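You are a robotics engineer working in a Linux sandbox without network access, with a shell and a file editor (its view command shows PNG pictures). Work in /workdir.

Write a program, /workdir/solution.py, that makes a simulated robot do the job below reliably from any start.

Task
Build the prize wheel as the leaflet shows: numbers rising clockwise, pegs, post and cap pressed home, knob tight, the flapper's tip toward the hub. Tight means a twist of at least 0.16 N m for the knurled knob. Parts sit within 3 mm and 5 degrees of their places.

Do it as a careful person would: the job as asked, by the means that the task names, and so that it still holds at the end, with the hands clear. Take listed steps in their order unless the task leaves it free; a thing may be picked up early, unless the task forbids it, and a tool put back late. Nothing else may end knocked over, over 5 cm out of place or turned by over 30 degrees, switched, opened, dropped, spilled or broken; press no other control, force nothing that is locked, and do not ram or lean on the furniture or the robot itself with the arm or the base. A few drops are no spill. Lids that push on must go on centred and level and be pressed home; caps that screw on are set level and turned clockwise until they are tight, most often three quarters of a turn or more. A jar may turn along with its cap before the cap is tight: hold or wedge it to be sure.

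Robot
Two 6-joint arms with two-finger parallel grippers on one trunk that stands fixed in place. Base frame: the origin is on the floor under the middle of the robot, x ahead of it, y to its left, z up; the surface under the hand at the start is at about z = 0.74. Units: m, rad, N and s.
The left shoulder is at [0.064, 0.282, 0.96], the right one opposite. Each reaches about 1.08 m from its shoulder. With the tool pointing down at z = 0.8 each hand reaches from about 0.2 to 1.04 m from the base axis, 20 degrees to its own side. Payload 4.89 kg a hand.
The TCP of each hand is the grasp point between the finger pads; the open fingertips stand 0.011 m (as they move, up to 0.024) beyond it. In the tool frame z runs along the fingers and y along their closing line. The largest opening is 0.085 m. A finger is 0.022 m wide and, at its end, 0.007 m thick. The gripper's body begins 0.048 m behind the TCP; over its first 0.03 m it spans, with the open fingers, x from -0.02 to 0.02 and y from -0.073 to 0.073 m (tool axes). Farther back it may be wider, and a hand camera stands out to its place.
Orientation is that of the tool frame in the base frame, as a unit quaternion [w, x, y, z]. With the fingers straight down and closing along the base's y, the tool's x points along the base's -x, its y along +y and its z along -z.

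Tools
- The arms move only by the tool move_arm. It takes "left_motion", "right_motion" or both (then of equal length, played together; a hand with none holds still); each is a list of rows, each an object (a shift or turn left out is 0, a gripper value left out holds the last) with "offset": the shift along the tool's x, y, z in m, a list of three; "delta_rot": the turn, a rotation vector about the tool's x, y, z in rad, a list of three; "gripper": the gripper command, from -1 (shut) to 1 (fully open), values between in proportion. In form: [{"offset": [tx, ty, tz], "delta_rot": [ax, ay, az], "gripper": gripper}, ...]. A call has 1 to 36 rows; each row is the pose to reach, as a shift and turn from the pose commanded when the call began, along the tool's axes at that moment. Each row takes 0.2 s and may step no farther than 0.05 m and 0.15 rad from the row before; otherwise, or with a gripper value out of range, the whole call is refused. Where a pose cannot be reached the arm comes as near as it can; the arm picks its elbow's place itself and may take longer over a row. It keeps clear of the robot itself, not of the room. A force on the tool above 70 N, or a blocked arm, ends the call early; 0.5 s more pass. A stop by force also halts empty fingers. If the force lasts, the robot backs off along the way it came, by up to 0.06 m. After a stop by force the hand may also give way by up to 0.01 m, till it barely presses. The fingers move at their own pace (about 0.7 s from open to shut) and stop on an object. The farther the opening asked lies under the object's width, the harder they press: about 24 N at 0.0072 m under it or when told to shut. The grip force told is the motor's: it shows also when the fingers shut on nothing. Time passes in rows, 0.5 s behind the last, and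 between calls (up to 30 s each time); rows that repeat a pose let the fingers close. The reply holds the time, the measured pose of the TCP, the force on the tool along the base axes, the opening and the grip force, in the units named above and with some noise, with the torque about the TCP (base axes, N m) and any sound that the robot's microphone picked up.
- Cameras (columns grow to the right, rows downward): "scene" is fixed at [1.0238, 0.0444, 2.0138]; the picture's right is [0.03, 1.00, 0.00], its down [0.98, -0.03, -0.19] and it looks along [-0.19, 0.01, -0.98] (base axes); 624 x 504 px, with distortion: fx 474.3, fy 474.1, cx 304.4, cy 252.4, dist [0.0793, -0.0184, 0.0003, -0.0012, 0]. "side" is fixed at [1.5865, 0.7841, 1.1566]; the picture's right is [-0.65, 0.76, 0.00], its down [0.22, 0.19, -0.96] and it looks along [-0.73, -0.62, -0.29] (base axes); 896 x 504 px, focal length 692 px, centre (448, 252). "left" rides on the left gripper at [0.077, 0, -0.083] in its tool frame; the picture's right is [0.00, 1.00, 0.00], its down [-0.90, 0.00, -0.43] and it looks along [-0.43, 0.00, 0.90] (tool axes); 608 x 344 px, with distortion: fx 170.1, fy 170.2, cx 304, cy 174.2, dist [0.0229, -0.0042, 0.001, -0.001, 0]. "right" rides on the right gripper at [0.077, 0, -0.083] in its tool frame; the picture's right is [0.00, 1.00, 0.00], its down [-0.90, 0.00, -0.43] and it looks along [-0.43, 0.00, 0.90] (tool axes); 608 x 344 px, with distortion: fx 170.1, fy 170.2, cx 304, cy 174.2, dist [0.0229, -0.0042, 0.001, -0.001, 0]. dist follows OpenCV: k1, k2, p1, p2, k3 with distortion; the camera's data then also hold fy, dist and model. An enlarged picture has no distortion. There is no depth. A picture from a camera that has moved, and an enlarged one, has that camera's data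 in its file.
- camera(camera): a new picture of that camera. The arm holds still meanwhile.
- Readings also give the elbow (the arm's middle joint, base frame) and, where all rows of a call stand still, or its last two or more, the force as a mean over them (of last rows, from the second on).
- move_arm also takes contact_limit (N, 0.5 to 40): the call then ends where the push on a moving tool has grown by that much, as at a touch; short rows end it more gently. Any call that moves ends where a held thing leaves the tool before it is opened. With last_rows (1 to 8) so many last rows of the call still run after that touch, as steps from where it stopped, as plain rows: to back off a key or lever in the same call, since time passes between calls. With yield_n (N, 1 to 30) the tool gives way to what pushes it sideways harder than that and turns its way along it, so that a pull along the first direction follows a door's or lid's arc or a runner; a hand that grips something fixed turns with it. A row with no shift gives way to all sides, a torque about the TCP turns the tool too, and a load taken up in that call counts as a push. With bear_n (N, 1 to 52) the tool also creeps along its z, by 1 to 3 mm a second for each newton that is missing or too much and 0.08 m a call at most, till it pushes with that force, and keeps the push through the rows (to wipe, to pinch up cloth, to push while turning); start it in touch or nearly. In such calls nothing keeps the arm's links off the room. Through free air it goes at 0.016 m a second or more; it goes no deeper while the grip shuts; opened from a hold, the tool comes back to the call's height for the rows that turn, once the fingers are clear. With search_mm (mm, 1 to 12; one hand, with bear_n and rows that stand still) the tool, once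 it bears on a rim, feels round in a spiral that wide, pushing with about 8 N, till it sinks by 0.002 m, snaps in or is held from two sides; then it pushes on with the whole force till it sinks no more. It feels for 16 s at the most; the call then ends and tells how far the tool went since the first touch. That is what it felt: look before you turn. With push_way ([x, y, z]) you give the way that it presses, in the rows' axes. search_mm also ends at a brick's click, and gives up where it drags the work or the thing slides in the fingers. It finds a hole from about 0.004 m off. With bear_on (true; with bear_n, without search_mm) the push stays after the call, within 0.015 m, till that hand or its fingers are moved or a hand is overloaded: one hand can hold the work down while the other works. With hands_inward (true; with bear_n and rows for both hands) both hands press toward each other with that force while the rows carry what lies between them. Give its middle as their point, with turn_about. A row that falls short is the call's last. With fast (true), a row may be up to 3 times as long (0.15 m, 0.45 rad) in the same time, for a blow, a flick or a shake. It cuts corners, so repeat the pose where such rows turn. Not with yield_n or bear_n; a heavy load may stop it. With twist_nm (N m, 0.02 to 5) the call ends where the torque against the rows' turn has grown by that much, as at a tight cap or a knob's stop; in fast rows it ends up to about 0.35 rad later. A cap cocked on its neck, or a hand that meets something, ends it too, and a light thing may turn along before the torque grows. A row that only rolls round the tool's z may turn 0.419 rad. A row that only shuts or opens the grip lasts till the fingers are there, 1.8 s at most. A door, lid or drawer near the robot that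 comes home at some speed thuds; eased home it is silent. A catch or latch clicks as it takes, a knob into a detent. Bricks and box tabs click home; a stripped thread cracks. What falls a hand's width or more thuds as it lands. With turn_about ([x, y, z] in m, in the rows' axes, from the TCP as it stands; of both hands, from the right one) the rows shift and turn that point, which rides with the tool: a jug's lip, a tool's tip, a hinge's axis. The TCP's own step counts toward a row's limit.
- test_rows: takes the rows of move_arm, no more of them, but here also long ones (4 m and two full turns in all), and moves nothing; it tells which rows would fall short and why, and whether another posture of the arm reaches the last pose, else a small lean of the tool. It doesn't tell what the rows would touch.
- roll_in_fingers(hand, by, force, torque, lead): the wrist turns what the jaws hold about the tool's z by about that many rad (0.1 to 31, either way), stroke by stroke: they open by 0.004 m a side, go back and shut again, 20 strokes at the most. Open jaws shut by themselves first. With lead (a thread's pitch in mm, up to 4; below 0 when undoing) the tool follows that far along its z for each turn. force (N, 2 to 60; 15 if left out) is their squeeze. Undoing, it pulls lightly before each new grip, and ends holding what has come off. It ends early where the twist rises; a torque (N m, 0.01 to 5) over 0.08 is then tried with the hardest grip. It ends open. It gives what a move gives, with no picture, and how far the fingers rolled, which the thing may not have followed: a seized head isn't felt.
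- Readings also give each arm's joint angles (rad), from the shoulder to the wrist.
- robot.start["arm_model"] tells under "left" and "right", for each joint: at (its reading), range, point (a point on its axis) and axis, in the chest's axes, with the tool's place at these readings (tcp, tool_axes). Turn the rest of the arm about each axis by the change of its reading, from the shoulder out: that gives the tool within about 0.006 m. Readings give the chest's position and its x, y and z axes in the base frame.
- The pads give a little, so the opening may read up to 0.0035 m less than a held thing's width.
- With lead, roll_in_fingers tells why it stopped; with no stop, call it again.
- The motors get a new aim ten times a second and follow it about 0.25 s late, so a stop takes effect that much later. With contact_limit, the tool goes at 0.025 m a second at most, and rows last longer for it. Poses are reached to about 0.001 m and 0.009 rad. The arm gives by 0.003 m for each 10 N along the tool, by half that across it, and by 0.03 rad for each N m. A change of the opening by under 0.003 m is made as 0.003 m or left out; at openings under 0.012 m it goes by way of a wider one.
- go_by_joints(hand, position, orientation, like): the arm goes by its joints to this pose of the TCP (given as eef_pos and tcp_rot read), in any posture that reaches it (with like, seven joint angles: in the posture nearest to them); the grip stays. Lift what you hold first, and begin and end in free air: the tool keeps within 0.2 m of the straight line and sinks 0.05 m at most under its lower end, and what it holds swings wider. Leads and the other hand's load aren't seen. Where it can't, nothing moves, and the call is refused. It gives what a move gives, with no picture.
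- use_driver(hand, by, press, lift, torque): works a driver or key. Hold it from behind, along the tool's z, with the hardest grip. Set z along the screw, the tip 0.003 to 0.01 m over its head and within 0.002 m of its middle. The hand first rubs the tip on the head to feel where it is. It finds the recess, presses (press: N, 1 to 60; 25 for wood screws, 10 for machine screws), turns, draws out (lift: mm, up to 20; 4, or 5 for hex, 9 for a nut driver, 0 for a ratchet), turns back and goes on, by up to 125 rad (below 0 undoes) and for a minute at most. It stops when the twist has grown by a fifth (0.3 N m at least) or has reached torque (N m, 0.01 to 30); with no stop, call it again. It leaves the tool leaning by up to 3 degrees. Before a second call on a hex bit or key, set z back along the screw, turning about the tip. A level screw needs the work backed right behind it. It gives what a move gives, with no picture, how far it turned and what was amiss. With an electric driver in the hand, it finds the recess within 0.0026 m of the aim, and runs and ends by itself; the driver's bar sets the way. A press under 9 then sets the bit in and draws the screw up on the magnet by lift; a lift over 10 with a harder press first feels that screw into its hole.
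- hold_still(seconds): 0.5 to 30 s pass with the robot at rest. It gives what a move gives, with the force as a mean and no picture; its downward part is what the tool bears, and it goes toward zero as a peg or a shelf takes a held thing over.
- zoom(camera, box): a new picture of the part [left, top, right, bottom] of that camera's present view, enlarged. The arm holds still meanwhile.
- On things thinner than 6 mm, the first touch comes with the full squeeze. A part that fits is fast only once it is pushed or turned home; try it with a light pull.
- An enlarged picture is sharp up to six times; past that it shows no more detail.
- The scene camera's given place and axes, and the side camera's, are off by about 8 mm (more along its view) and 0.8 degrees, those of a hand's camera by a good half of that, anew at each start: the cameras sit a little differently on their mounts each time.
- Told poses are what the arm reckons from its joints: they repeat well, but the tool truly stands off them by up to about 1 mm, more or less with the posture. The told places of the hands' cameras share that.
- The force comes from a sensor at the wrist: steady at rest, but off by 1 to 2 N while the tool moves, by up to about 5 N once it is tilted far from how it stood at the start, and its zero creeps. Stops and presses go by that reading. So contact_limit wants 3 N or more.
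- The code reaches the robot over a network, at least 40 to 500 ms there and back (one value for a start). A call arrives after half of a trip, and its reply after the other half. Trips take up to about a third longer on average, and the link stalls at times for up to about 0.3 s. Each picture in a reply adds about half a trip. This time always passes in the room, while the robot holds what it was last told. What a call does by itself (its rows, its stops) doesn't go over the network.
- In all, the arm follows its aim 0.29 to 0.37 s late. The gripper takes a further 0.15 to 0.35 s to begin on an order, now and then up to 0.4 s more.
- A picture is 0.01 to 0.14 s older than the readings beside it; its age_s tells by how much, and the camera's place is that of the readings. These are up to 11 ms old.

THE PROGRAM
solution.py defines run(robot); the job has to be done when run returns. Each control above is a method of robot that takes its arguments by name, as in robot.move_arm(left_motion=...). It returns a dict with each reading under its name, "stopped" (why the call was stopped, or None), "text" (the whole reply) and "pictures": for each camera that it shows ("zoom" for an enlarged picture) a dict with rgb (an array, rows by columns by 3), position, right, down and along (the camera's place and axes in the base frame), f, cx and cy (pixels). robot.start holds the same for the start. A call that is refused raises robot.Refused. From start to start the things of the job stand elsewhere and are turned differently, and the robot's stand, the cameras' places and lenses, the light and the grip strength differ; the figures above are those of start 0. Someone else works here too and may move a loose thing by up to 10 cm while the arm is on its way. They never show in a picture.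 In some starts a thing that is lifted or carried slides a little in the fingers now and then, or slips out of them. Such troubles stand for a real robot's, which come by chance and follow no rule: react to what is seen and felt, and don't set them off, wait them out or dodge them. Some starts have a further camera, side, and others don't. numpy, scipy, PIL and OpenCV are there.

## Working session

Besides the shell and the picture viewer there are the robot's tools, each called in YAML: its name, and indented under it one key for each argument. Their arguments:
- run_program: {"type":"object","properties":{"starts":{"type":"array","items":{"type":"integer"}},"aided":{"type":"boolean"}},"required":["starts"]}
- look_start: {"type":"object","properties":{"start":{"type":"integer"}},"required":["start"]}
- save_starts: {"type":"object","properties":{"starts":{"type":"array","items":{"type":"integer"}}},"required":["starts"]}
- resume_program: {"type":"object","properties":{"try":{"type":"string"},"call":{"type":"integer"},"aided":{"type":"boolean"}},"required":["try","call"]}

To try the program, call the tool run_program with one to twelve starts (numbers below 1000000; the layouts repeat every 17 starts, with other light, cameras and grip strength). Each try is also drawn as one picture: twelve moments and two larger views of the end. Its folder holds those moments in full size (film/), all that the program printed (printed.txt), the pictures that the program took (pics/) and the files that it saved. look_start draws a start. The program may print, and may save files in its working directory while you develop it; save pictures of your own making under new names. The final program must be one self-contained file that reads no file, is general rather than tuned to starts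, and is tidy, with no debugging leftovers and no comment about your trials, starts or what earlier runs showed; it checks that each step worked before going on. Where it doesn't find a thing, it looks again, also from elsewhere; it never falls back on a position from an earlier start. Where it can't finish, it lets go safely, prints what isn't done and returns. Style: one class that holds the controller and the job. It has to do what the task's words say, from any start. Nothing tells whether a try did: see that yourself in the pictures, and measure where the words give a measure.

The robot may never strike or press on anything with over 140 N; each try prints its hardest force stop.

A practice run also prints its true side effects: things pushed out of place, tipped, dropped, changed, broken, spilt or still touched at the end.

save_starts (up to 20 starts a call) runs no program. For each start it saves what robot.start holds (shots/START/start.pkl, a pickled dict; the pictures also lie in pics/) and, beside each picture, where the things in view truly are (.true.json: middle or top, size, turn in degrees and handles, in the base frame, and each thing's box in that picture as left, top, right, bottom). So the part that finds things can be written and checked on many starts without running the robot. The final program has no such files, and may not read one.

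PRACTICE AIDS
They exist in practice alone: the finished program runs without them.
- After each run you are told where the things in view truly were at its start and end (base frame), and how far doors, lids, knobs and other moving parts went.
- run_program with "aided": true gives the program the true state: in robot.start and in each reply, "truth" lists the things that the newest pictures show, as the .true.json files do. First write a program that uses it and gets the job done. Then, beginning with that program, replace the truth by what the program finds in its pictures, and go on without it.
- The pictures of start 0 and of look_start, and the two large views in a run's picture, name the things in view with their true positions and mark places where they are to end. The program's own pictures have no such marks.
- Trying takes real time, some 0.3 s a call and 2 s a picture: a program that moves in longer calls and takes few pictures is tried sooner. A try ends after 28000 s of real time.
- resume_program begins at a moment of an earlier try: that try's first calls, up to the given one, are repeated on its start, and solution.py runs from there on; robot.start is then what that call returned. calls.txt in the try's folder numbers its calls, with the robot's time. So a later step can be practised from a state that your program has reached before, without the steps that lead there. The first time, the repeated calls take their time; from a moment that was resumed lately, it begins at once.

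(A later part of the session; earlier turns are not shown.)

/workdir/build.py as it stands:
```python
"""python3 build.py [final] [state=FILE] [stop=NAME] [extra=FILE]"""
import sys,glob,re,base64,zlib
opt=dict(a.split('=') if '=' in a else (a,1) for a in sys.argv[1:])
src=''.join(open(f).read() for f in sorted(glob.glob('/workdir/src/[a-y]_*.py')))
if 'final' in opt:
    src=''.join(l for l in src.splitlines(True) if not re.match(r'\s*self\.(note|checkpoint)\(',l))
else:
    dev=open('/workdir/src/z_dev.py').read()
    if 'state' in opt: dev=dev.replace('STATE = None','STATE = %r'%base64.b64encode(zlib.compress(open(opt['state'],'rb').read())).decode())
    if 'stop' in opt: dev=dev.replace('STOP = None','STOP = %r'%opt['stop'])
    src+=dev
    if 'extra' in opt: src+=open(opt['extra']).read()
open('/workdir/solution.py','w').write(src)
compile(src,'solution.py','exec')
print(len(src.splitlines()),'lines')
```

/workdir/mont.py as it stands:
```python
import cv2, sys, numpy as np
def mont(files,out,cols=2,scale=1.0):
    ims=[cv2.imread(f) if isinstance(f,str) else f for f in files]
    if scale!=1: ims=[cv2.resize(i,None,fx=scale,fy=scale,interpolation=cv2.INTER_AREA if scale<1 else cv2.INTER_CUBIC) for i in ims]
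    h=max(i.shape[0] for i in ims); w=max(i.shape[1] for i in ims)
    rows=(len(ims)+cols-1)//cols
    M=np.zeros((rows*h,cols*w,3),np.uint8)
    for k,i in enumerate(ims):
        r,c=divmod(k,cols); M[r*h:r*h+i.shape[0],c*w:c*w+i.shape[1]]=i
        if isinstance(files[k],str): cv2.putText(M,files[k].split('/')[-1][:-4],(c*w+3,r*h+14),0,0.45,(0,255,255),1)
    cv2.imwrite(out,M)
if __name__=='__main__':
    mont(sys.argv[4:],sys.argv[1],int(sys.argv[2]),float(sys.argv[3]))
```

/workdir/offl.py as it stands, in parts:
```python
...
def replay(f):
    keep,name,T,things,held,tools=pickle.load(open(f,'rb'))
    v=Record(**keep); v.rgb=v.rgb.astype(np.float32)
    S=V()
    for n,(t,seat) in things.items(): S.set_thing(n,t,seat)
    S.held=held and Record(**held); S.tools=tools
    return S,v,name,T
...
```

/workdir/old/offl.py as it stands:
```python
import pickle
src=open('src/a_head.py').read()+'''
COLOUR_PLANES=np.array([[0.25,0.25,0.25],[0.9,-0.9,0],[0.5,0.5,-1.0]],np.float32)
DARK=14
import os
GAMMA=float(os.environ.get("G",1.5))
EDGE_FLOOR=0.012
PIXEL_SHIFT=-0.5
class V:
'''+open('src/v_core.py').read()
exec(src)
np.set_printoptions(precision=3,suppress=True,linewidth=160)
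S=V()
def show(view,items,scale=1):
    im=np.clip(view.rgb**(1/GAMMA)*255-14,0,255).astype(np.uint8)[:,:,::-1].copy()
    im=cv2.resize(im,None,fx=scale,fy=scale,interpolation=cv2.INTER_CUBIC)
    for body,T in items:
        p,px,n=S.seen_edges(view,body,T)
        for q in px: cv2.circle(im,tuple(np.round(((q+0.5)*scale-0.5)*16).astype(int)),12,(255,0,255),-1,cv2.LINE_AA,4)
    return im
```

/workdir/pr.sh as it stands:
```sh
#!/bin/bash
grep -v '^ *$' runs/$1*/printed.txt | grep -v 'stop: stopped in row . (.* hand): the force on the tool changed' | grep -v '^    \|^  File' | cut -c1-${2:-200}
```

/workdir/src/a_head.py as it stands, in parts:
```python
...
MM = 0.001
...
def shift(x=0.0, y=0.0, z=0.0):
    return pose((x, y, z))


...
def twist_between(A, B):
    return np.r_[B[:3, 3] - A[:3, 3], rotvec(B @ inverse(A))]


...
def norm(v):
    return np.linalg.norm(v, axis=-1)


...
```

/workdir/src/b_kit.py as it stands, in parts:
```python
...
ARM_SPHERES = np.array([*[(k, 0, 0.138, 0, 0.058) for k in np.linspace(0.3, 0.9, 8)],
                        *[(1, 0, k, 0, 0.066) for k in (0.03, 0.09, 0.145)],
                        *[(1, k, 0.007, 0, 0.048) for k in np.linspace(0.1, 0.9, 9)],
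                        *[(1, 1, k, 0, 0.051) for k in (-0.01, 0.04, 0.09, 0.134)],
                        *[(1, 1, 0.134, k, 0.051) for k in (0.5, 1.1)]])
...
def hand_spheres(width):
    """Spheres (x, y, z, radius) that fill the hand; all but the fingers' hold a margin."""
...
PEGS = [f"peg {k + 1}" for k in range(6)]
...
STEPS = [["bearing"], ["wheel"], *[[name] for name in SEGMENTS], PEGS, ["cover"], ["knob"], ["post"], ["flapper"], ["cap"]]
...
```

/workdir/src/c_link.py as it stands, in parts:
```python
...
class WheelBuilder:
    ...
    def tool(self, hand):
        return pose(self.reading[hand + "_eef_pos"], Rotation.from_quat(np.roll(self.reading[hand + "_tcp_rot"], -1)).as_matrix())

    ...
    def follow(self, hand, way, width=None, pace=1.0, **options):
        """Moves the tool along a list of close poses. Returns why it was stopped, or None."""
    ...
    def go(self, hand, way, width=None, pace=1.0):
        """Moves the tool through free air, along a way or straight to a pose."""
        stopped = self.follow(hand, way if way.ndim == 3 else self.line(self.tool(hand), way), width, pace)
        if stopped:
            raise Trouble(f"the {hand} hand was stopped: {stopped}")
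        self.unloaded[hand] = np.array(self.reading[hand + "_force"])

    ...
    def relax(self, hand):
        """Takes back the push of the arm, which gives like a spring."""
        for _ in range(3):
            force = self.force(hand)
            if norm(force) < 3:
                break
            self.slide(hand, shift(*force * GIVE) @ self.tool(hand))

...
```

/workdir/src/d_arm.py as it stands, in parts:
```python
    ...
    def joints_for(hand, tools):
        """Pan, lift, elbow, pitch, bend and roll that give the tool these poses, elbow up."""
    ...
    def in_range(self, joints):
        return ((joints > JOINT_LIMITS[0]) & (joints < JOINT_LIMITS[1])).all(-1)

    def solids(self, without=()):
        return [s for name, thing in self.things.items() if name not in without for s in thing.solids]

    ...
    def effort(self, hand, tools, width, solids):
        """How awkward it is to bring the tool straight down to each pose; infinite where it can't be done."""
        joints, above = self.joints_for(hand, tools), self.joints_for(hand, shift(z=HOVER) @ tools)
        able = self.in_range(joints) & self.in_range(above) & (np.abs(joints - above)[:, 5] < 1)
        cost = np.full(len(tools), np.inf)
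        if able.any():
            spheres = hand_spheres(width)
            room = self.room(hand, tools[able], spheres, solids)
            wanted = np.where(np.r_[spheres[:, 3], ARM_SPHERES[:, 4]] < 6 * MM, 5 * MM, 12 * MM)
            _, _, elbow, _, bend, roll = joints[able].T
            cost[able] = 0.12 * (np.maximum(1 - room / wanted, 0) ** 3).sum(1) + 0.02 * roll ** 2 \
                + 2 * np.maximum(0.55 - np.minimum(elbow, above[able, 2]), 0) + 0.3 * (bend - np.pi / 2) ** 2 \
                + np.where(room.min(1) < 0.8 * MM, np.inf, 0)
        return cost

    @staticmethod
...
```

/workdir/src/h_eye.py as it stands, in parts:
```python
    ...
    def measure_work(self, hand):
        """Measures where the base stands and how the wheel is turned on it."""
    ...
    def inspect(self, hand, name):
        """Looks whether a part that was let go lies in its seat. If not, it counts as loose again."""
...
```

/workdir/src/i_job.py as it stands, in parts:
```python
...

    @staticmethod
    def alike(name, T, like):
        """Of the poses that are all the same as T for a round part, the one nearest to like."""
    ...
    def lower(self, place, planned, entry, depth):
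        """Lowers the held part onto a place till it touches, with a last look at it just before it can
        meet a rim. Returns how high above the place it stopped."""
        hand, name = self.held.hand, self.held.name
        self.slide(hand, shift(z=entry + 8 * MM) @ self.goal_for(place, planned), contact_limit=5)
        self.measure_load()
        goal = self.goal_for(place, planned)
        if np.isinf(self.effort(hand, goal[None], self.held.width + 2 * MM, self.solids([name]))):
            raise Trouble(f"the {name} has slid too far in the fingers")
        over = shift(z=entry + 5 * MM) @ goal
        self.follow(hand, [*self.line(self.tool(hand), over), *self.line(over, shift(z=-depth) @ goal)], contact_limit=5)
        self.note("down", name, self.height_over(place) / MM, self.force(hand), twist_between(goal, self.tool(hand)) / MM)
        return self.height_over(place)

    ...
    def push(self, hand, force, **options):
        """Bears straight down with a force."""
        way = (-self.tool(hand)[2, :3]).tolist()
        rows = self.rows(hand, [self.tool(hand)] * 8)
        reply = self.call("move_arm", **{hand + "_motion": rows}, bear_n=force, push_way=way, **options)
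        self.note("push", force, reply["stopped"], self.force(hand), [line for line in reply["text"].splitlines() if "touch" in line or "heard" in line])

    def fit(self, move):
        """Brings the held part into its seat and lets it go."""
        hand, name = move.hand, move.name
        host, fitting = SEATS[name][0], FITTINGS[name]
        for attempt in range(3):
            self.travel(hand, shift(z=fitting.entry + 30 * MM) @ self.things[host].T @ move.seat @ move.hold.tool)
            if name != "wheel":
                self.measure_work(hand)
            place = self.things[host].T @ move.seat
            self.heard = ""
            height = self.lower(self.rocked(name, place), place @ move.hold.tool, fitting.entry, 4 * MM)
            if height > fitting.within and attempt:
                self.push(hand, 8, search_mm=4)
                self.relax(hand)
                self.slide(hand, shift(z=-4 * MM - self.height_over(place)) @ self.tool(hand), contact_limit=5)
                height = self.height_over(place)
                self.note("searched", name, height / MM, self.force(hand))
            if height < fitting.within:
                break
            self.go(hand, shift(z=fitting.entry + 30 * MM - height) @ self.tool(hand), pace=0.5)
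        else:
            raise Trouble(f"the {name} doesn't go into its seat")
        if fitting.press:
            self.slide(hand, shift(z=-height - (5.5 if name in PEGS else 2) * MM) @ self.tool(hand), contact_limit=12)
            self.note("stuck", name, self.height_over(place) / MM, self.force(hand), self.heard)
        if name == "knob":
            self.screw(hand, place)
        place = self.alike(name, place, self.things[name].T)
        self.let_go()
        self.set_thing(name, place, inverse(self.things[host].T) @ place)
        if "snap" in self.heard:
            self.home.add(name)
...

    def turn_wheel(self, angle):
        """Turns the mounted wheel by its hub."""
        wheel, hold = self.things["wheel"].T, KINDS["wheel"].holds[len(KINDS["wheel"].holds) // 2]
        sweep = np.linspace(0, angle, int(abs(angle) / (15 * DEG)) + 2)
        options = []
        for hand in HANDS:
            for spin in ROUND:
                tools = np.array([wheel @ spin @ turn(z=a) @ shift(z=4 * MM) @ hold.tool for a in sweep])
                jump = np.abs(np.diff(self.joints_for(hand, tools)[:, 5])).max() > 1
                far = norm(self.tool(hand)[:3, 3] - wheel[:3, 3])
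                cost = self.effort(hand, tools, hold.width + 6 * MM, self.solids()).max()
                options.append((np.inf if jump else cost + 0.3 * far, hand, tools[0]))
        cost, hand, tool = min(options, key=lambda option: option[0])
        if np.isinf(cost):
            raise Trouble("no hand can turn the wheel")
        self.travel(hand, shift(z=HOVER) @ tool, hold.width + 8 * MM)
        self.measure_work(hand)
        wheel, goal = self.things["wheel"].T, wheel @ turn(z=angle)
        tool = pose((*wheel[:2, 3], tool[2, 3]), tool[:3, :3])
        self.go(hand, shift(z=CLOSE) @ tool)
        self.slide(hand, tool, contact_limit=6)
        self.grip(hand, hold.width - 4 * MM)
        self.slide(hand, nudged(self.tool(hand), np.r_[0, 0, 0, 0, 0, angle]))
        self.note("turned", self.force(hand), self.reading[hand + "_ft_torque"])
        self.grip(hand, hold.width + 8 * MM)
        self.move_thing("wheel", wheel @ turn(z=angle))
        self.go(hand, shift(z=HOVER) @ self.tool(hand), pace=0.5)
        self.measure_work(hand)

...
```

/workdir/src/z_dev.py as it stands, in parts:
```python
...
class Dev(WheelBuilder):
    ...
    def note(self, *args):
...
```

```bash
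cd /workdir; ./pr.sh 015 190
```

```text
== checkpoint 153 real 0
[153 262s] plan peg 4 right tilt 45 w10 cost 0.3 turn 0 
[156 269s] locate peg 4 0.9613 (608.3 -302.1 4.8 h-128.4 t90.0) v024
== checkpoint 156 real 9
[156 269s] plan peg 6 right tilt 35 w10 cost 0.4 turn 0 
[158 272s] locate peg 6 0.99 (598.2 -263.9 4.9 h66.2 t90.0) v025
[158 272s] locate rack 0 (575.6 -96.4 0.0 h89.0 t0.0) v026
[160 275s] at grasp [ 0.23 -0.56  0.16  6.14 -0.38  2.11] [0.5 0.5 0.3]
[161 276s] grip 0.0101 0.01 [ 0.5 -0.2  0.5]
[164 283s] locate wheel 0.8358 (740.9 -38.7 32.1 h3.2 t0.0) v027
[166 285s] load peg 6 0.9467 (691.6 -135.8 52.0 h48.0 t0.9) v028 [ 0.02  0.11  0.96 -0.14 17.37  0.34]
[167 287s] down peg 6 2.832 [0.4 0.3 0.5] [ 0.17  0.42  2.54  8.34 -8.76 -0.4 ]
[168 288s] stuck peg 6 -0.5798 [ 0.3 -0.1  2.4] 
[171 292s] locate wheel 0.8609 (741.0 -38.1 32.2 h2.7 t0.0) v029
[172 292s] inspect peg 6 0.7842 (691.4 -135.1 38.3 h47.5 t1.2) v030 [  0.64  -0.36   4.12 -19.45   7.22  -0.  ]
== checkpoint 172 real 46
[172 292s] plan peg 4 right tilt 35 w10 cost 0.6 turn 0 
[175 300s] locate peg 4 0.9966 (608.7 -302.0 4.8 h-128.4 t90.0) v031
[177 303s] at grasp [-0.17 -0.36 -0.09 -1.33 -0.98 -0.62] [ 0.7 -0.3 -0.6]
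[178 304s] grip 0.0101 0.01 [ 0.4 -0.5 -0.4]
[183 316s] locate wheel 0.7923 (740.2 -38.8 32.5 h2.8 t0.0) v032
[185 318s] load peg 4 0.9139 (799.0 -129.8 53.3 h122.6 t1.5) v033 [-0.7   0.03  0.05 -0.75 10.24  4.68]
[186 320s] down peg 4 2.696 [-0.5  0.8  2.4] [-0.37 -0.01  2.56  3.38  5.74 -8.49]
[187 322s] stuck peg 4 -1.397 [ 0.3 -0.4 12.2] 
[193 328s] locate wheel 0.7999 (739.9 -39.0 32.5 h2.6 t0.0) v034
[194 328s] inspect peg 4 0.8654 (799.0 -130.1 37.2 h121.9 t0.9) v035 [ 0.85 -0.65  2.68 -3.1  14.61 -0.  ]
== checkpoint 194 real 103
[194 328s] plan peg 2 left tilt 25 w10 cost 0.7 turn 0 
[199 342s] locate peg 2 0.9779 (686.2 -159.5 4.8 h-169.4 t90.0) v036
[201 345s] at grasp [ 0.11  0.17  0.14 -1.33 -1.13 -3.54] [0.4 0.1 0.7]
[202 346s] grip 0.0101 0.01 [ 0.1 -0.4  0.1]
[205 353s] locate wheel 0.749 (739.8 -33.3 32.4 h1.3 t0.0) v037
[207 355s] load peg 2 0.8823 (792.1 61.7 51.4 h-118.7 t0.7) v038 [  0.52   0.47   0.54   1.23  26.01 -11.87]
trouble: the peg 2 has slid too far in the fingers
[211 366s] laid peg 2 -1.946
== checkpoint 224 real 167
[224 371s] plan peg 1 left tilt 45 w10 cost 0.2 turn 0 
[226 378s] locate peg 1 0.8782 (374.7 456.4 4.8 h29.3 t90.0) v039
[228 381s] at grasp [-0.05 -0.04 -0.22 -3.18  1.28 -0.68] [-0.1 -0.2 -0.7]
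[229 383s] grip 0.0096 0.01 [-0.2 -0.2 -0.6]
[232 389s] locate wheel 0.9362 (739.7 -38.3 32.1 h3.0 t0.0) v040
[234 391s] load peg 1 0.7757 (681.9 52.3 50.1 h-41.8 t1.3) v041 [ 0.46  0.47  2.07  0.48 20.97 -4.36]
trouble: the peg 1 has slid too far in the fingers
[237 400s] laid peg 1 -2.048
== checkpoint 250 real 215
[250 406s] plan peg 1 left tilt 45 w10 cost 0.2 turn 0 
[252 412s] locate peg 1 0.787 (374.4 458.3 4.8 h29.9 t90.0) v042
[254 415s] at grasp [ 0.74  0.16  0.56  6.35  1.9  -3.02] [-0.3 -0.5 -0.2]
[255 417s] grip 0.0096 0.01 [-0.2 -0.4  0.1]
[259 424s] locate wheel 0.9189 (739.6 -38.4 31.7 h3.0 t0.0) v043
[261 426s] load peg 1 0.8266 (680.4 52.9 50.8 h-57.5 t2.6) v044 [  0.6   -0.08   1.38  -0.24 -13.91   1.55]
[262 428s] down peg 1 2.113 [ 0.  -0.4  2.2] [  0.18  -0.24   1.76 -12.05  -9.91  -2.42]
[263 429s] stuck peg 1 -1.142 [-0.5  0.  10.5] 
[268 434s] locate wheel 0.9685 (740.4 -39.3 31.6 h3.2 t0.0) v045
[269 434s] inspect peg 1 0.8063 (680.5 51.6 37.0 h-57.4 t1.5) v046 [  0.54  -0.33   3.44 -19.9  -17.75  -0.  ]
== checkpoint 269 real 257
[269 434s] plan peg 2 left tilt 0 w36 cost 2.8 turn 0 [0.43 0.39]
[271 438s] locate peg 2 0.8412 (584.4 95.1 4.8 h176.4 t90.0) v047
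[273 441s] at grasp [ 0.15 -0.21  0.57  0.09  2.83  2.55] [-0.2 -0.3  0.1]
[274 443s] grip 0.036 0.036 [-0.1  0.   0.2]
[278 454s] laid peg 2 -0.327
== checkpoint 280 real 285
[280 457s] plan peg 2 left tilt 45 w10 cost 0.3 turn 0 
[282 461s] locate peg 2 0.8486 (430.2 391.8 4.8 h0.1 t90.0) v048
[284 464s] at grasp [-0.66  0.03  0.53 -0.31 -5.82  1.92] [-0.1  0.  -0.4]
[285 466s] grip 0.0101 0.01 [-0.3 -0.2 -0.4]
[288 472s] locate wheel 0.872 (739.7 -39.6 31.4 h3.1 t0.0) v049
[290 474s] load peg 2 0.8783 (789.6 57.8 50.9 h-71.9 t2.6) v050 [  0.81   0.09   0.85   0.68 -13.06  -3.26]
[291 476s] down peg 2 2.491 [0.8 0.1 1.9] [ 0.42 -0.18  2.3  -7.53 -4.89 -1.62]
[292 477s] stuck peg 2 -0.8538 [-0.3 -1.2 10.3] 
[297 482s] locate wheel 0.8604 (739.7 -39.6 31.1 h2.6 t0.0) v051
[298 482s] inspect peg 2 0.8937 (790.1 57.6 37.1 h-72.4 t0.2) v052 [-0.01  0.09  4.   -0.79 -2.63 -0.  ]
== checkpoint 298 real 327
[298 482s] plan peg 3 right tilt -20 w10 cost 3.1 turn 0 [0.58 0.09]
[301 491s] locate peg 3 0.9211 (806.5 -184.4 5.0 h94.1 t90.0) v053
[303 494s] at grasp [-0.23 -0.32 -0.03  2.36  1.57 -6.02] [-0.2 -0.4 -0.6]
[304 496s] grip 0.0101 0.01 [-0.1 -0.1 -0.4]
[307 503s] laid peg 3 -0.3036
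== checkpoint 309 real 349
[309 506s] plan peg 3 left tilt 45 w10 cost 0.6 turn 0 
[312 514s] locate peg 3 0.9895 (579.7 91.4 4.9 h59.6 t90.0) v054
[314 517s] at grasp [-0.26  0.09 -0.29 -1.22 -1.12  0.29] [ 0.4  0.  -0.3]
[315 518s] grip 0.0096 0.01 [ 0.3 -0.2  0.1]
[318 525s] locate wheel 0.8284 (740.7 -39.7 31.3 h2.5 t0.0) v055
[320 527s] load peg 3 0.8681 (631.9 -43.4 50.0 h47.0 t2.9) v056 [  0.17   0.15   1.61   0.43 -22.79  -2.29]
trouble: the peg 3 has slid too far in the fingers
[323 535s] laid peg 3 -0.7912
== checkpoint 336 real 398
[336 541s] plan peg 3 left tilt 45 w10 cost 0.4 turn 0 
[338 547s] locate peg 3 0.8805 (412.6 478.9 4.8 h29.8 t90.0) v057
[340 550s] at grasp [ 0.23 -0.02  0.05 -0.08 -4.43 -5.75] [ 0.1  0.2 -0.1]
[341 551s] grip 0.0096 0.01 [ 0.2 -0.2 -0.1]
[344 558s] locate wheel 0.8407 (740.7 -39.7 31.4 h2.4 t0.0) v058
[346 560s] load peg 3 0.8824 (632.7 -43.4 49.3 h47.7 t3.6) v059 [  0.44  -0.27   2.51   0.39 -41.3   -0.63]
trouble: the peg 3 has slid too far in the fingers
[349 568s] laid peg 3 -0.5376
== checkpoint 362 real 449
[362 574s] plan peg 3 left tilt 45 w10 cost 0.4 turn 0 
[364 580s] locate peg 3 0.8916 (412.5 478.4 4.8 h29.7 t90.0) v060
[366 583s] at grasp [ 0.33 -0.39 -0.02  3.82  1.22 -1.95] [ 0.3 -0.8  0.3]
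[367 584s] grip 0.0096 0.01 [ 0.5 -0.3  0.2]
[369 587s] DROP peg 3 (466.3 456.9 89.7 h84.6 t81.7)
trouble: the peg 3 slipped out of the fingers
== checkpoint 381 real 474
[381 591s] plan peg 3 left tilt 45 w10 cost 0.4 turn 0 
[383 597s] locate peg 3 0.8808 (417.6 467.3 4.8 h34.9 t90.0) v061
[385 600s] at grasp [ 0.42  0.33 -0.23 -0.93 -4.82  1.52] [-1.  -0.2 -0.4]
[386 602s] grip 0.0096 0.01 [-0.6  0.1 -0.2]
[389 608s] locate wheel 0.8559 (740.1 -39.7 31.5 h2.5 t0.0) v062
[391 610s] load peg 3 0.9273 (631.4 -44.9 51.3 h47.5 t2.1) v063 [ 0.87 -0.52  0.36  2.3   0.36 -7.72]
trouble: the peg 3 has slid too far in the fingers
[394 619s] laid peg 3 0.2518
== checkpoint 407 real 529
[407 624s] plan peg 3 left tilt 45 w10 cost 0.4 turn 0 
[409 630s] locate peg 3 0.8973 (413.3 479.0 4.8 h30.2 t90.0) v064
[411 632s] at grasp [-0.27  0.46 -0.15  1.02 -7.96 -0.42] [-0.1  0.3 -0.1]
[412 634s] grip 0.0096 0.01 [-0.2  0.2 -0.1]
[415 640s] locate wheel 0.8545 (740.1 -39.7 31.5 h2.6 t0.0) v065
[417 643s] load peg 3 0.7748 (635.3 -40.2 51.1 h47.9 t12.5) v066 [  -2.78   -0.41    4.27   -0.27 -186.68    1.6 ]
[418 645s] down peg 3 5.648 [ 0.9 -1.4  2.4] [ 0.6  -0.95  5.45  5.36 -9.49  0.07]
[421 647s] locate wheel 0.8577 (741.0 -39.6 31.6 h2.8 t0.0) v067
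[423 649s] load peg 3 0.9208 (631.1 -45.3 50.6 h47.3 t10.1) v068 [  1.65  -0.01  -0.18  -0.21 204.65   0.79]
trouble: the peg 3 has slid too far in the fingers
[426 658s] laid peg 3 -4.403
== checkpoint 439 real 605
[439 664s] plan peg 3 left tilt 45 w10 cost 0.4 turn 0 
[441 670s] locate peg 3 0.9113 (414.8 479.9 4.8 h29.9 t90.0) v069
[443 673s] at grasp [-0.39 -0.22  0.38 -2.67 -4.33  2.21] [-0.1  0.1  0.2]
[444 674s] grip 0.0096 0.01 [-0.2  0.2  0.2]
[447 680s] locate wheel 0.8467 (740.9 -39.6 31.5 h2.8 t0.0) v070
[449 683s] load peg 3 0.8888 (631.9 -44.4 50.2 h47.9 t1.9) v071 [ 0.75 -0.3   0.66  1.58 -0.58 -5.53]
trouble: the peg 3 has slid too far in the fingers
real 631 s, 449 calls
```

View /workdir/runs/015_start0/film.png

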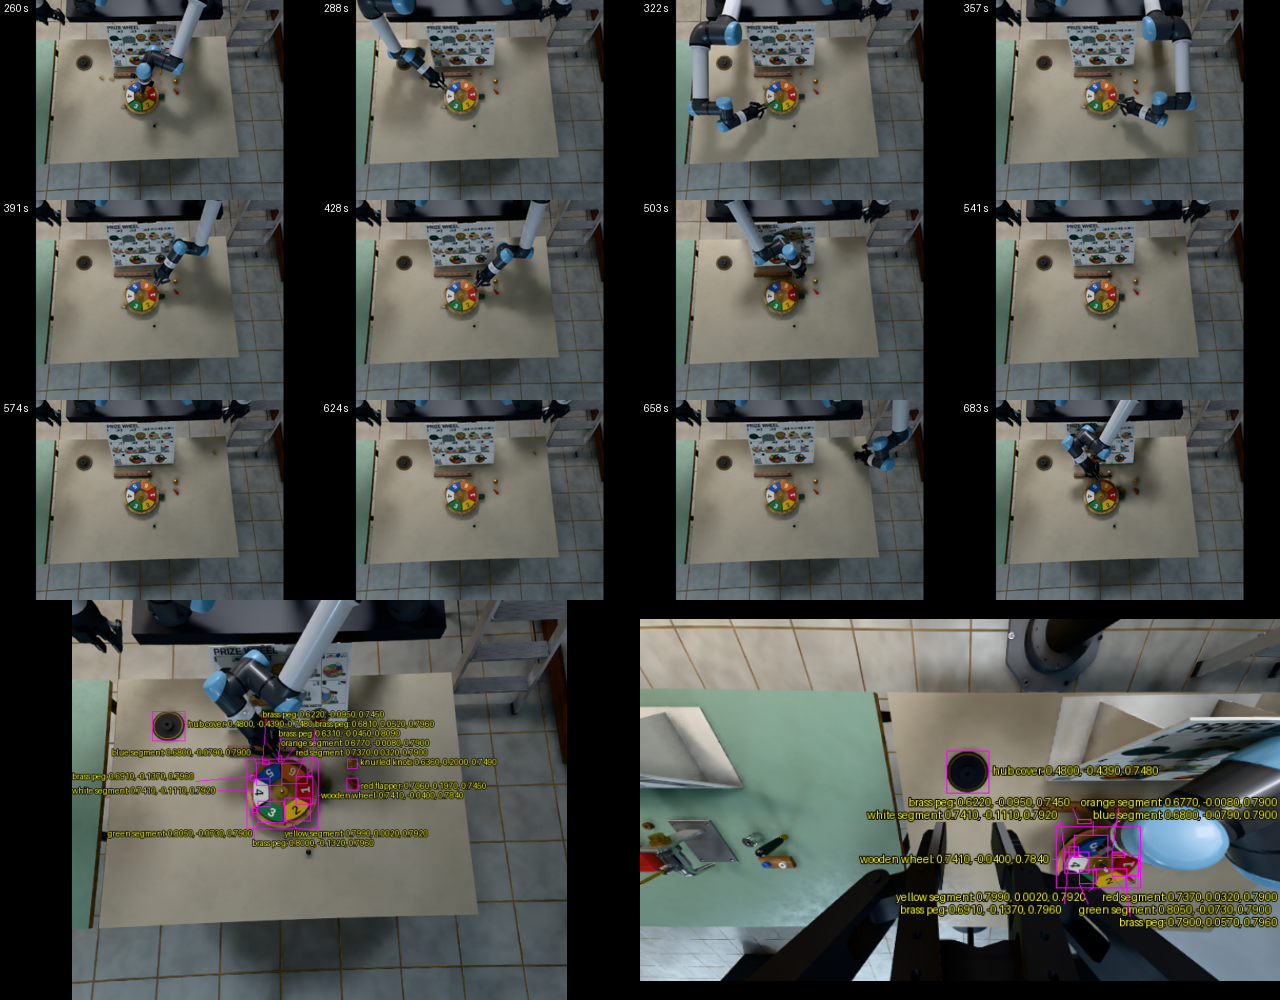

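```bash
cd /workdir; cat offl.py; cat t_plan.py
```

```text
import pickle,time,sys,glob
from mont import mont
exec(''.join(open(f).read() for f in sorted(glob.glob('/workdir/src/[a-y]_*.py'))))
class V(WheelBuilder):
    def __init__(self): self.things={}; self.notes=[]; self.held=None
    def note(self,*a): self.notes.append(a)
np.set_printoptions(precision=3,suppress=True,linewidth=160)
def to8(im): return np.clip(np.maximum(im,0)**(1/GAMMA)*255-14,0,255).astype(np.uint8)[:,:,::-1].copy()
def replay(f):
    keep,name,T,things,held,tools=pickle.load(open(f,'rb'))
    v=Record(**keep); v.rgb=v.rgb.astype(np.float32)
    S=V()
    for n,(t,seat) in things.items(): S.set_thing(n,t,seat)
    S.held=held and Record(**held); S.tools=tools
    return S,v,name,T
def draw(S,v,body,T,im=None,col=(255,0,255)):
    if im is None: im=to8(v.rgb)
    for p in S.seen_edges(v,body,T)[1]: cv2.circle(im,(int(p[0]*16),int(p[1]*16)),10,col,-1,cv2.LINE_AA,4)
    return im
from offl import *
for s in map(int,sys.argv[1:]) if len(sys.argv)>1 else range(17):
    S=V()
    G=pickle.load(open(f'survey/layout{s}.pkl','rb'))
    for n,T in G.items(): S.set_thing(n,T)
    b=G['base'][:2,3]; S.table=np.array([[b[0]-0.42,b[1]-0.58],[b[0]+0.4,b[1]+0.6]])
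    out=[];t0=time.time()
    def show(m):
        n=m.name
        return n[:3]+n[-1]+':%s%+d/%.1f'%(m.hand[0].upper(),round(m.hold.tilt/DEG),m.cost)+('>(%.2f,%.2f)'%tuple(m.place[:2,3]) if hasattr(m,'place') else 'T%d'%round(m.turn/DEG) if m.turn else '')
    for names in STEPS:
        for k in range(30):
            loose=[n for n in names if not S.fitted(n)]
            if not loose: break
            m=None
            if names==['wheel']:
                for n in S.in_the_way():
                    m=S.plan(n,True)
                    if m: out.append('EARLY'); break
                    out.append('CANT-'+n)
            if m is None:
                ms=[m for m in map(S.plan,loose) if m]
                if not ms:
                    n=loose[0]; out.append('NONE-%s(%.2f,%.2f)'%(n,*S.things[n].T[:2,3])); S.set_thing(n,S.things[SEATS[n][0]].T@S.seats(n)[1][0],S.seats(n)[1][0]); continue
                m=min(ms,key=lambda m:m.cost)
            n=m.name
            if m.cost>0.9: out.append(show(m))
            if hasattr(m,'place'): S.set_thing(n,m.place); continue
            host=SEATS[n][0]
            if m.turn: S.move_thing(host,S.things[host].T@turn(z=m.turn))
            S.set_thing(n,S.things[host].T@m.seat,m.seat)
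    print(s,'%.0fs'%(time.time()-t0),' '.join(out),flush=True)
```

```bash
cd /workdir; cat > view/d1.py <<'E'
import sys; sys.path.insert(0,'/workdir')
from offl import *
for f in ['v038','v041','v056','v063','v044']:
    S,v,name,T=replay(glob.glob(f'runs/015_start0/{f}*.pkl')[0])
    hand=S.held.hand; tool=S.tools[hand]
    goal=shift(z=0.774-T[2,3])@tool
    sp=hand_spheres(S.held.width+2*MM)
    room=S.room(hand,goal[None],sp,S.solids([name]))[0]
    k=room.argsort()[:3]
    print(f,room[k]*1000,k,len(sp),[sp[i]*1000 for i in k if i<len(sp)],S.joints_for(hand,goal), goal[:3,3])
    for n,t in S.things.items():
        if n!=name:
            r=S.room(hand,goal[None],sp,t.solids)[0].min()
            if r<0.005: print('   ',n,r)
E
python3 view/d1.py
```

```text
v038 [1.432 1.434 3.364] [18 60 19] 90 [array([ 7.7  ,  9.35 , 20.549,  3.3  ]), array([ 7.7  , -9.35 , 20.549,  3.3  ]), array([ 7.7  ,  9.35 , 15.549,  3.3  ])] [ 0.009  1.289  0.554  0.847  0.623 -2.519] [0.803 0.083 0.804]
    wheel 0.0014316625343144514
v041 [-3.496  5.853  6.066] [113  18  60] 90 [array([ 7.7  ,  9.1  , 20.548,  3.3  ]), array([ 7.7  , -9.1  , 20.548,  3.3  ])] [ 0.199  0.744  2.005 -0.741  1.181 -0.377] [0.665 0.068 0.813]
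    leaflet -0.0034956799772993333
v056 [-5.017  5.128  6.184] [113  48  66] 90 [array([-2.6  , -9.1  , 20.548,  3.3  ]), array([ -2.5  , -14.1  ,  12.848,   5.   ])] [0.766 0.888 1.365 0.004 2.374 1.597] [ 0.617 -0.059  0.813]
    leaflet -0.005016867087179473
v063 [-5.88   4.736  6.38 ] [113  48  66] 90 [array([-2.6  , -9.1  , 20.548,  3.3  ]), array([ -2.5  , -14.1  ,  12.848,   5.   ])] [0.766 0.887 1.367 0.002 2.377 1.605] [ 0.616 -0.059  0.813]
    leaflet -0.005880373994771988
    segment 5 0.004736337473495081
v044 [ 6.61   6.74  10.027] [60 18 61] 90 [array([ 7.7  , -9.1  , 20.548,  3.3  ]), array([ 7.7  ,  9.1  , 20.548,  3.3  ]), array([ 7.7  , -9.1  , 15.548,  3.3  ])] [ 0.128  0.731  1.972 -0.608  0.984 -0.682] [0.668 0.072 0.813]
```

```bash
cd /workdir; python3 mont.py view/m.png 3 0.7 runs/015_start0/v028*.jpg runs/015_start0/v030*.jpg runs/015_start0/v038*.jpg runs/015_start0/v056*.jpg runs/015_start0/v066*.jpg runs/015_start0/v068*.jpg
```

```text
(no output)
```

View /workdir/view/m.png

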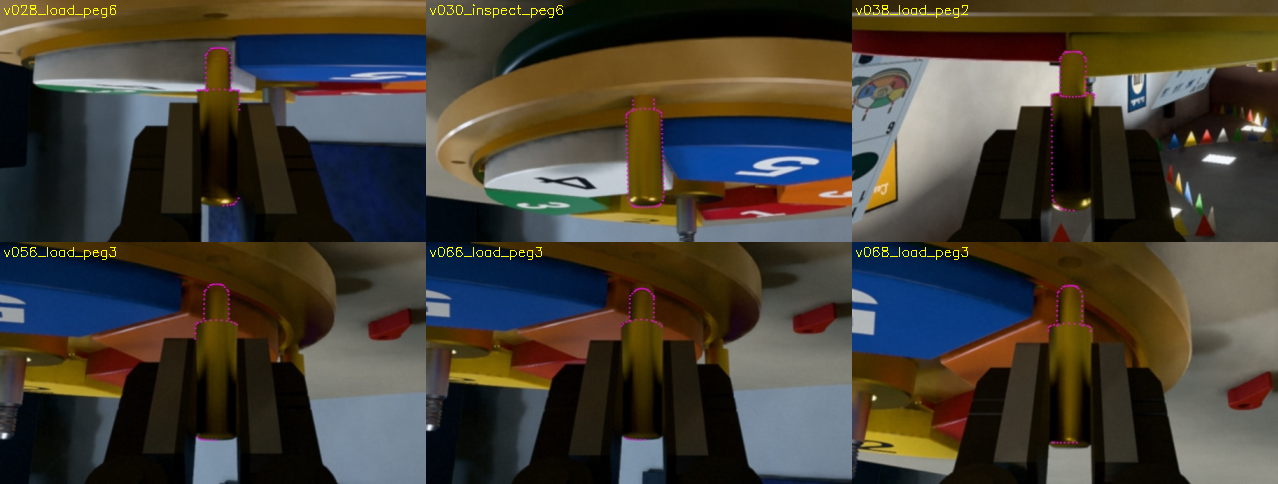

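```bash
cd /workdir; python3 - <<'E'
import re
p='src/d_arm.py'; s=open(p).read()
old=s[s.index("            spheres = hand_spheres(width)\n            room = self.room(hand, tools[able]"):s.index("        return cost\n")]
new='''            spheres = hand_spheres(width)
            wanted = np.r_[np.maximum(2 * MM + 0.08 * norm(spheres[:, :3]), 5 * MM), [26 * MM] * len(ARM_SPHERES)]
            room = self.room(hand, tools[able], spheres, solids, 26 * MM)
            tight = np.maximum(1 - room / wanted, 0) ** 3
            _, _, elbow, _, bend, roll = joints[able].T
            cost[able] = 0.1 * tight.sum(1) + 1.5 * tight[:, wanted > 8 * MM].max(1) + 0.02 * roll ** 2 \\
                + 2 * np.maximum(0.55 - np.minimum(elbow, above[able, 2]), 0) + 0.3 * (bend - np.pi / 2) ** 2 \\
                + np.where(room.min(1) < 0.8 * MM, np.inf, 0)
'''
s=s.replace(old,new)
s=s.replace('''    @staticmethod
    def line(start, goal):''','''    def possible(self, hand, tool, width, solids):
        """Whether a pose that differs a little from the planned one will still do."""
        return self.in_range(self.joints_for(hand, tool)) and self.room(hand, tool[None], hand_spheres(width), solids).min() > -3 * MM

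    @staticmethod
    def line(start, goal):''')
open(p,'w').write(s)
p='src/i_job.py'; s=open(p).read()
s=s.replace("if np.isinf(self.effort(hand, goal[None], self.held.width + 2 * MM, self.solids([name]))):","if not self.possible(hand, goal, self.held.width, self.solids([name])):")
open(p,'w').write(s)
E
cat > view/e1.py <<'E'

STEPS[:] = [["peg 1", "peg 2", "peg 4", "peg 6"]] + STEPS[9:]
E
python3 build.py state=runs/015_start0/state0298.pkl extra=view/e1.py; grep -n "" runs/015_start0/calls.txt | sed -n 296,302p | cut -c1-150
```

```text
1557 lines
296:296 482.4 s move_arm
297:297 482.5 s zoom
298:298 482.8 s zoom
299:299 487.1 s move_arm
300:300 491.2 s move_arm
301:301 491.3 s zoom
302:302 492.9 s move_arm
```

resume_program:
  try: "015_start0"
  call: 298

```text
start 0: the program ran to its end; ended at 649 s after 132 calls; force stops 1, the hardest at 70 N; side effects: none; picture: runs/016_start0/film.png
truly, at the start (base frame, m): thrust bearing middle [0.986, 0.152, 0.745], turned -78.0 degrees; wooden wheel middle [0.892, -0.356, 0.752], turned -171.0 degrees; red segment middle [0.587, 0.289, 0.746], turned -137.0 degrees; yellow segment middle [0.529, 0.459, 0.746], turned -18.0 degrees; green segment middle [0.694, 0.461, 0.746], turned -76.0 degrees; white segment middle [0.73, 0.288, 0.746], turned 101.0 degrees; blue segment middle [0.933, 0.394, 0.746], turned 153.0 degrees; orange segment middle [0.903, 0.281, 0.746], turned -147.0 degrees; hub cover middle [0.48, -0.439, 0.748], turned 178.0 degrees; red flapper middle [0.706, 0.197, 0.745], turned 40.0 degrees; brass peg middle [0.805, -0.167, 0.745], turned 94.0 degrees; brass peg middle [0.597, -0.317, 0.745], turned -128.0 degrees; brass peg middle [0.566, 0.095, 0.745],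 turned 177.0 degrees; brass peg middle [0.668, -0.164, 0.745], turned -170.0 degrees; brass peg middle [0.622, -0.095, 0.745], turned -81.0 degrees; brass peg middle [0.606, -0.248, 0.745], turned 66.0 degrees
truly, at the end (base frame, m): wooden wheel middle [0.74, -0.04, 0.784], turned -143.0 degrees; red segment middle [0.732, 0.031, 0.79], turned -172.0 degrees; yellow segment middle [0.798, 0.004, 0.79], turned 127.0 degrees; green segment middle [0.807, -0.068, 0.79], turned 66.0 degrees; white segment middle [0.746, -0.112, 0.792], turned 5.0 degrees; blue segment middle [0.683, -0.083, 0.79], turned -53.0 degrees; orange segment middle [0.673, -0.013, 0.79], turned -113.0 degrees; hub cover middle [0.48, -0.439, 0.748], turned 178.0 degrees; red flapper middle [0.706, 0.197, 0.745], turned 40.0 degrees; brass peg middle [0.805, -0.167, 0.745], turned 94.0 degrees; brass peg middle [0.807, -0.128, 0.796], turned -48.0 degrees; brass peg middle [0.987, 0.217, 0.745], turned 40.0 degrees; brass peg middle [0.392, 0.471, 0.745], turned -62.0 degrees; brass peg middle [0.622, -0.095, 0.745], turned -81.0 degrees; brass peg middle [0.698, -0.14, 0.796], turned -132.0 degrees; knurled knob middle [0.636, 0.2, 0.749], turned -81.0 degrees
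 30.7] []
[411 625s] pressed peg 1 [  1.39   0.98 -26.04  -3.48 -15.75   2.19]
trouble: the left hand was stopped: it fell short
== checkpoint 424 real 275
[426 640s] locate wheel 0.9574 (740.8 -39.1 31.2 h6.8 t0.0) v060
[427 642s] touched peg 1 [ 0.06  1.07 -7.89  1.22 -2.55 -1.98] [ 0.  -0.1 -0.5]
[428 645s] push 20 None [-3.8  4.9 18.3] []
[428 645s] pressed peg 1 [  0.96   1.47 -25.49   2.34 -11.42  -1.98]
[429 647s] push 32 None [-7.5  7.6 32.5] []
[429 647s] pressed peg 1 [  1.26   1.77 -26.09   0.35 -17.08  -3.87]
trouble: the left hand was stopped: it fell short
real 297 s, 430 calls
```

```bash
cd /workdir; ./pr.sh 016 420
```

```text
== checkpoint 298 real 0
[300 485s] locate wheel 0.9437 (740.3 -39.5 31.1 h2.9 t0.0) v053
[301 488s] touched peg 1 [ 0.05  0.2  -7.74  3.65 -5.17 -3.23] [-0.3  0.2  0. ]
[302 490s] push 20 None [-3.6  3.  19. ] []
[302 490s] pressed peg 1 [  0.15   0.4  -18.04  -2.37  -3.22  -3.23]
[303 493s] push 32 None [-5.7  7.1 31.6] []
[303 493s] pressed peg 1 [  0.85   1.   -18.44  -2.71 -10.42  -4.84]
trouble: the left hand was stopped: it fell short
== checkpoint 316 real 34
[318 507s] locate wheel 0.9566 (740.9 -39.1 31.2 h2.7 t0.0) v054
[319 510s] touched peg 1 [ 0.41  0.75 -7.75 -0.73 -1.86 -0.08] [-0.5 -0.7  0.6]
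[320 512s] push 20 None [-5.5  6.  20.5] []
[320 512s] pressed peg 1 [  1.21   1.55 -25.65  -1.8  -10.04  -0.82]
[321 514s] push 32 None [-6.4  7.4 32.2] []
[321 514s] pressed peg 1 [  1.61   1.95 -26.35  -2.13 -16.36  -0.82]
trouble: the left hand was stopped: it fell short
== checkpoint 334 real 76
[336 529s] locate wheel 0.9289 (740.7 -39.2 31.2 h2.9 t0.0) v055
[337 532s] touched peg 1 [ 0.05 -0.11 -8.48  2.59  1.13  0.17] [-0.4 -0.6  0.2]
[338 534s] push 20 None [-2.7  3.8 19.1] []
[338 534s] pressed peg 1 [  0.65   0.79 -17.88 -12.55 -10.13   0.17]
[339 536s] push 32 None [-4.4  8.3 31.4] []
[339 536s] pressed peg 1 [  1.45   1.29 -18.78  -8.42 -16.03   2.76]
trouble: the left hand was stopped: it fell short
== checkpoint 352 real 113
[354 551s] locate wheel 0.9577 (740.9 -39.2 31.2 h3.3 t0.0) v056
[355 554s] touched peg 1 [-0.61 -0.13 -7.49 -1.44 -3.73 -2.52] [ 0.3 -0.5  1.2]
[356 556s] push 20 None [-3.2  4.1 18.5] []
[356 556s] pressed peg 1 [  0.79   0.77 -25.59  -2.47 -11.92  -0.66]
[357 558s] push 32 None [-6.4  6.9 32.5] []
[357 558s] pressed peg 1 [  1.49   1.27 -26.19  -3.91 -15.64  -4.39]
trouble: the left hand was stopped: it fell short
== checkpoint 370 real 155
[372 573s] locate wheel 0.9425 (740.7 -39.3 31.2 h4.3 t0.0) v057
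[373 576s] touched peg 1 [ 0.33  0.03 -7.69 -6.32  0.25  2.12] [ 0.  -0.6  0.3]
[374 578s] push 20 None [-3.3  5.2 18.4] []
[374 578s] pressed peg 1 [  0.73   0.73 -25.89  -7.27  -7.95   4.  ]
[375 580s] push 32 None [-6.1  7.3 31.2] []
[375 580s] pressed peg 1 [  1.43   1.03 -25.99  -8.68 -11.68   0.25]
trouble: the left hand was stopped: it fell short
== checkpoint 388 real 196
[390 596s] locate wheel 0.9563 (740.8 -39.4 31.2 h5.2 t0.0) v058
[391 598s] touched peg 1 [-0.14  0.15 -7.73  2.57  1.19 -4.05] [ 0.2 -0.2  1. ]
[392 600s] push 20 None [-3.9  5.4 21. ] []
[392 600s] pressed peg 1 [  0.76   0.75 -25.43   0.99  -8.89  -2.18]
[393 603s] push 32 None [-6.8  7.8 33.4] []
[393 603s] pressed peg 1 [  1.46   1.25 -25.93   1.49 -13.33  -4.05]
trouble: the left hand was stopped: it fell short
== checkpoint 406 real 237
[408 617s] locate wheel 0.9487 (740.9 -39.3 31.2 h6.4 t0.0) v059
[409 620s] touched peg 1 [ 0.39  0.48 -7.84 -0.13 -6.33 -4.14] [ 0.3 -0.4 -0.6]
[410 622s] push 20 None [-3.9  5.8 20. ] []
[410 622s] pressed peg 1 [  0.89   0.58 -25.64  -2.14 -11.97   2.85]
[411 625s] push 32 None [-6.4  7.7 30.7] []
[411 625s] pressed peg 1 [  1.39   0.98 -26.04  -3.48 -15.75   2.19]
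trouble: the left hand was stopped: it fell short
== checkpoint 424 real 275
[426 640s] locate wheel 0.9574 (740.8 -39.1 31.2 h6.8 t0.0) v060
[427 642s] touched peg 1 [ 0.06  1.07 -7.89  1.22 -2.55 -1.98] [ 0.  -0.1 -0.5]
[428 645s] push 20 None [-3.8  4.9 18.3] []
[428 645s] pressed peg 1 [  0.96   1.47 -25.49   2.34 -11.42  -1.98]
[429 647s] push 32 None [-7.5  7.6 32.5] []
[429 647s] pressed peg 1 [  1.26   1.77 -26.09   0.35 -17.08  -3.87]
trouble: the left hand was stopped: it fell short
real 297 s, 430 calls
```

```bash
cd /workdir; ./pr.sh 016 420 | head -0; grep -v '^ *$' runs/016*/printed.txt | head -14 | cut -c1-260; ls runs/016_start0 runs/016_start0/film runs/016_start0/pics | head -70 | tr '\n' ' '; python3 mont.py view/m.png 2 1 runs/016_start0/v053*.jpg runs/016_start0/v054*.jpg runs/016_start0/v055*.jpg runs/016_start0/v056*.jpg
```

```text
== checkpoint 298 real 0
[300 485s] locate wheel 0.9437 (740.3 -39.5 31.1 h2.9 t0.0) v053
[301 488s] touched peg 1 [ 0.05  0.2  -7.74  3.65 -5.17 -3.23] [-0.3  0.2  0. ]
[302 490s] push 20 None [-3.6  3.  19. ] []
[302 490s] pressed peg 1 [  0.15   0.4  -18.04  -2.37  -3.22  -3.23]
[303 493s] push 32 None [-5.7  7.1 31.6] []
[303 493s] pressed peg 1 [  0.85   1.   -18.44  -2.71 -10.42  -4.84]
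trouble: the left hand was stopped: it fell short
== checkpoint 316 real 34
[318 507s] locate wheel 0.9566 (740.9 -39.1 31.2 h2.7 t0.0) v054
[319 510s] touched peg 1 [ 0.41  0.75 -7.75 -0.73 -1.86 -0.08] [-0.5 -0.7  0.6]
[320 512s] push 20 None [-5.5  6.  20.5] []
[320 512s] pressed peg 1 [  1.21   1.55 -25.65  -1.8  -10.04  -0.82]
[321 514s] push 32 None [-6.4  7.4 32.2] []
runs/016_start0: calls.txt film film.png pics printed.txt solution.py state0298.pkl state0316.pkl state0334.pkl state0352.pkl state0370.pkl state0388.pkl state0406.pkl state0424.pkl v053_locate_wheel.jpg v053_locate_wheel.pkl v054_locate_wheel.jpg v054_locate_wheel.pkl v055_locate_wheel.jpg v055_locate_wheel.pkl v056_locate_wheel.jpg v056_locate_wheel.pkl v057_locate_wheel.jpg v057_locate_wheel.pkl v058_locate_wheel.jpg v058_locate_wheel.pkl v059_locate_wheel.jpg v059_locate_wheel.pkl v060_locate_wheel.jpg v060_locate_wheel.pkl  runs/016_start0/film: 00_260s.png 01_288s.png 02_322s.png 03_339s.png 04_378s.png 05_422s.png 06_471s.png 07_500s.png 08_544s.png 09_566s.png 10_611s.png 11_649s.png  runs/016_start0/pics: 346_zoom.json 346_zoom.png 348_zoom.json 348_zoom.png 356_scene.json 356_scene.png 357_zoom.json 357_zoom.png 358_zoom.json 358_zoom.png 359_zoom.json 359_zoom.png 360_zoom.json 360_zoom.png 361_zoom.json 361_zoom.png 362_zoom.json 362_zoom.png 363_zoom.json 363_zoom.png 364_zoom.json 364_zoom.png 365_zoom.json 
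```

View /workdir/view/m.png

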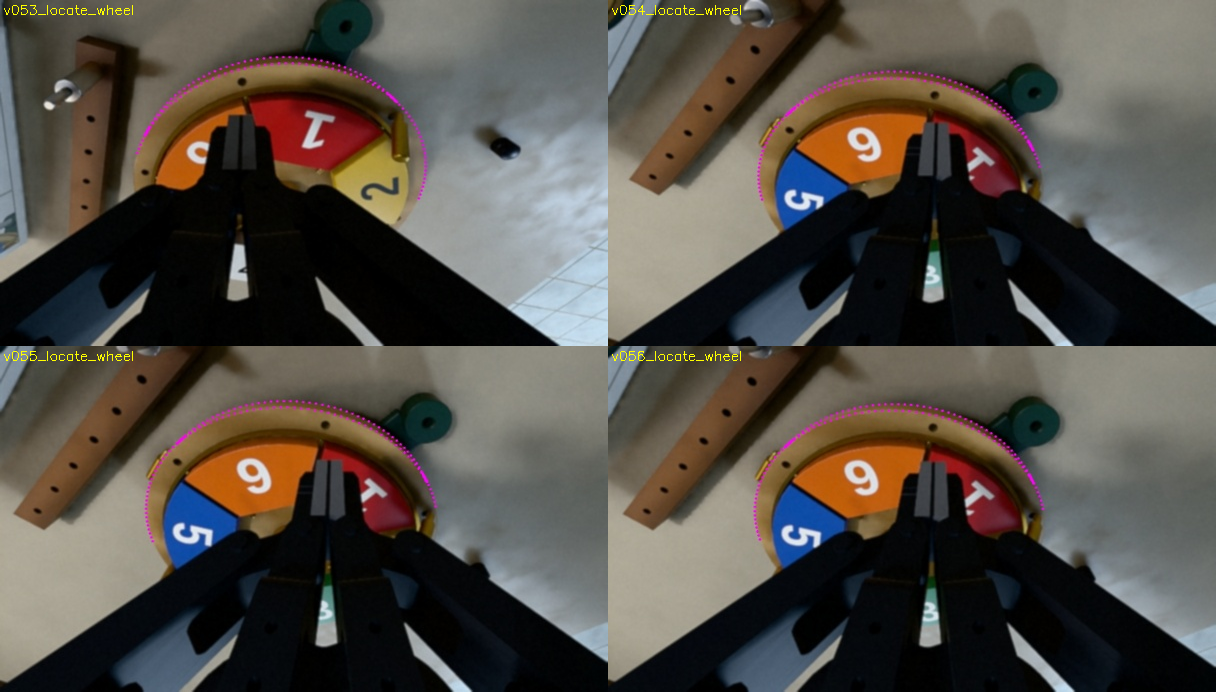

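```bash
cd /workdir; python3 - <<'E'
p='src/i_job.py'; s=open(p).read()
old=s[s.index("        self.measure_work(hand)\n        tool, self.heard = self.things[name].T @ spin @ top"):s.index("    def turn_wheel")]
new='''        self.measure_work(hand)
        self.inspect(hand, name)
        tool, self.heard = self.things[name].T @ spin @ top, ""
        way = [*self.line(self.tool(hand), shift(z=14 * MM) @ tool), shift(z=-10 * MM) @ tool]
        touched = self.follow(hand, way, contact_limit=5)
        self.note("touched", name, twist_between(tool, self.tool(hand)) / MM, self.force(hand), self.heard)
        for force in (20, 34) if touched else ():
            if "snap" not in self.heard:
                self.push(hand, force)
                self.note("pressed", name, twist_between(tool, self.tool(hand)) / MM, self.heard)
        self.relax(hand)
        self.go(hand, shift(z=30 * MM) @ tool, pace=0.3)
        self.measure_work(hand)
        self.inspect(hand, name)
        self.home.add(name)

'''
s=s.replace(old,new)
open(p,'w').write(s)
E
cat > view/e1.py <<'E'

STEPS[:] = STEPS[:2] + [PEGS[:2]] + STEPS[9:]
E
python3 build.py extra=view/e1.py
```

```text
1562 lines
```

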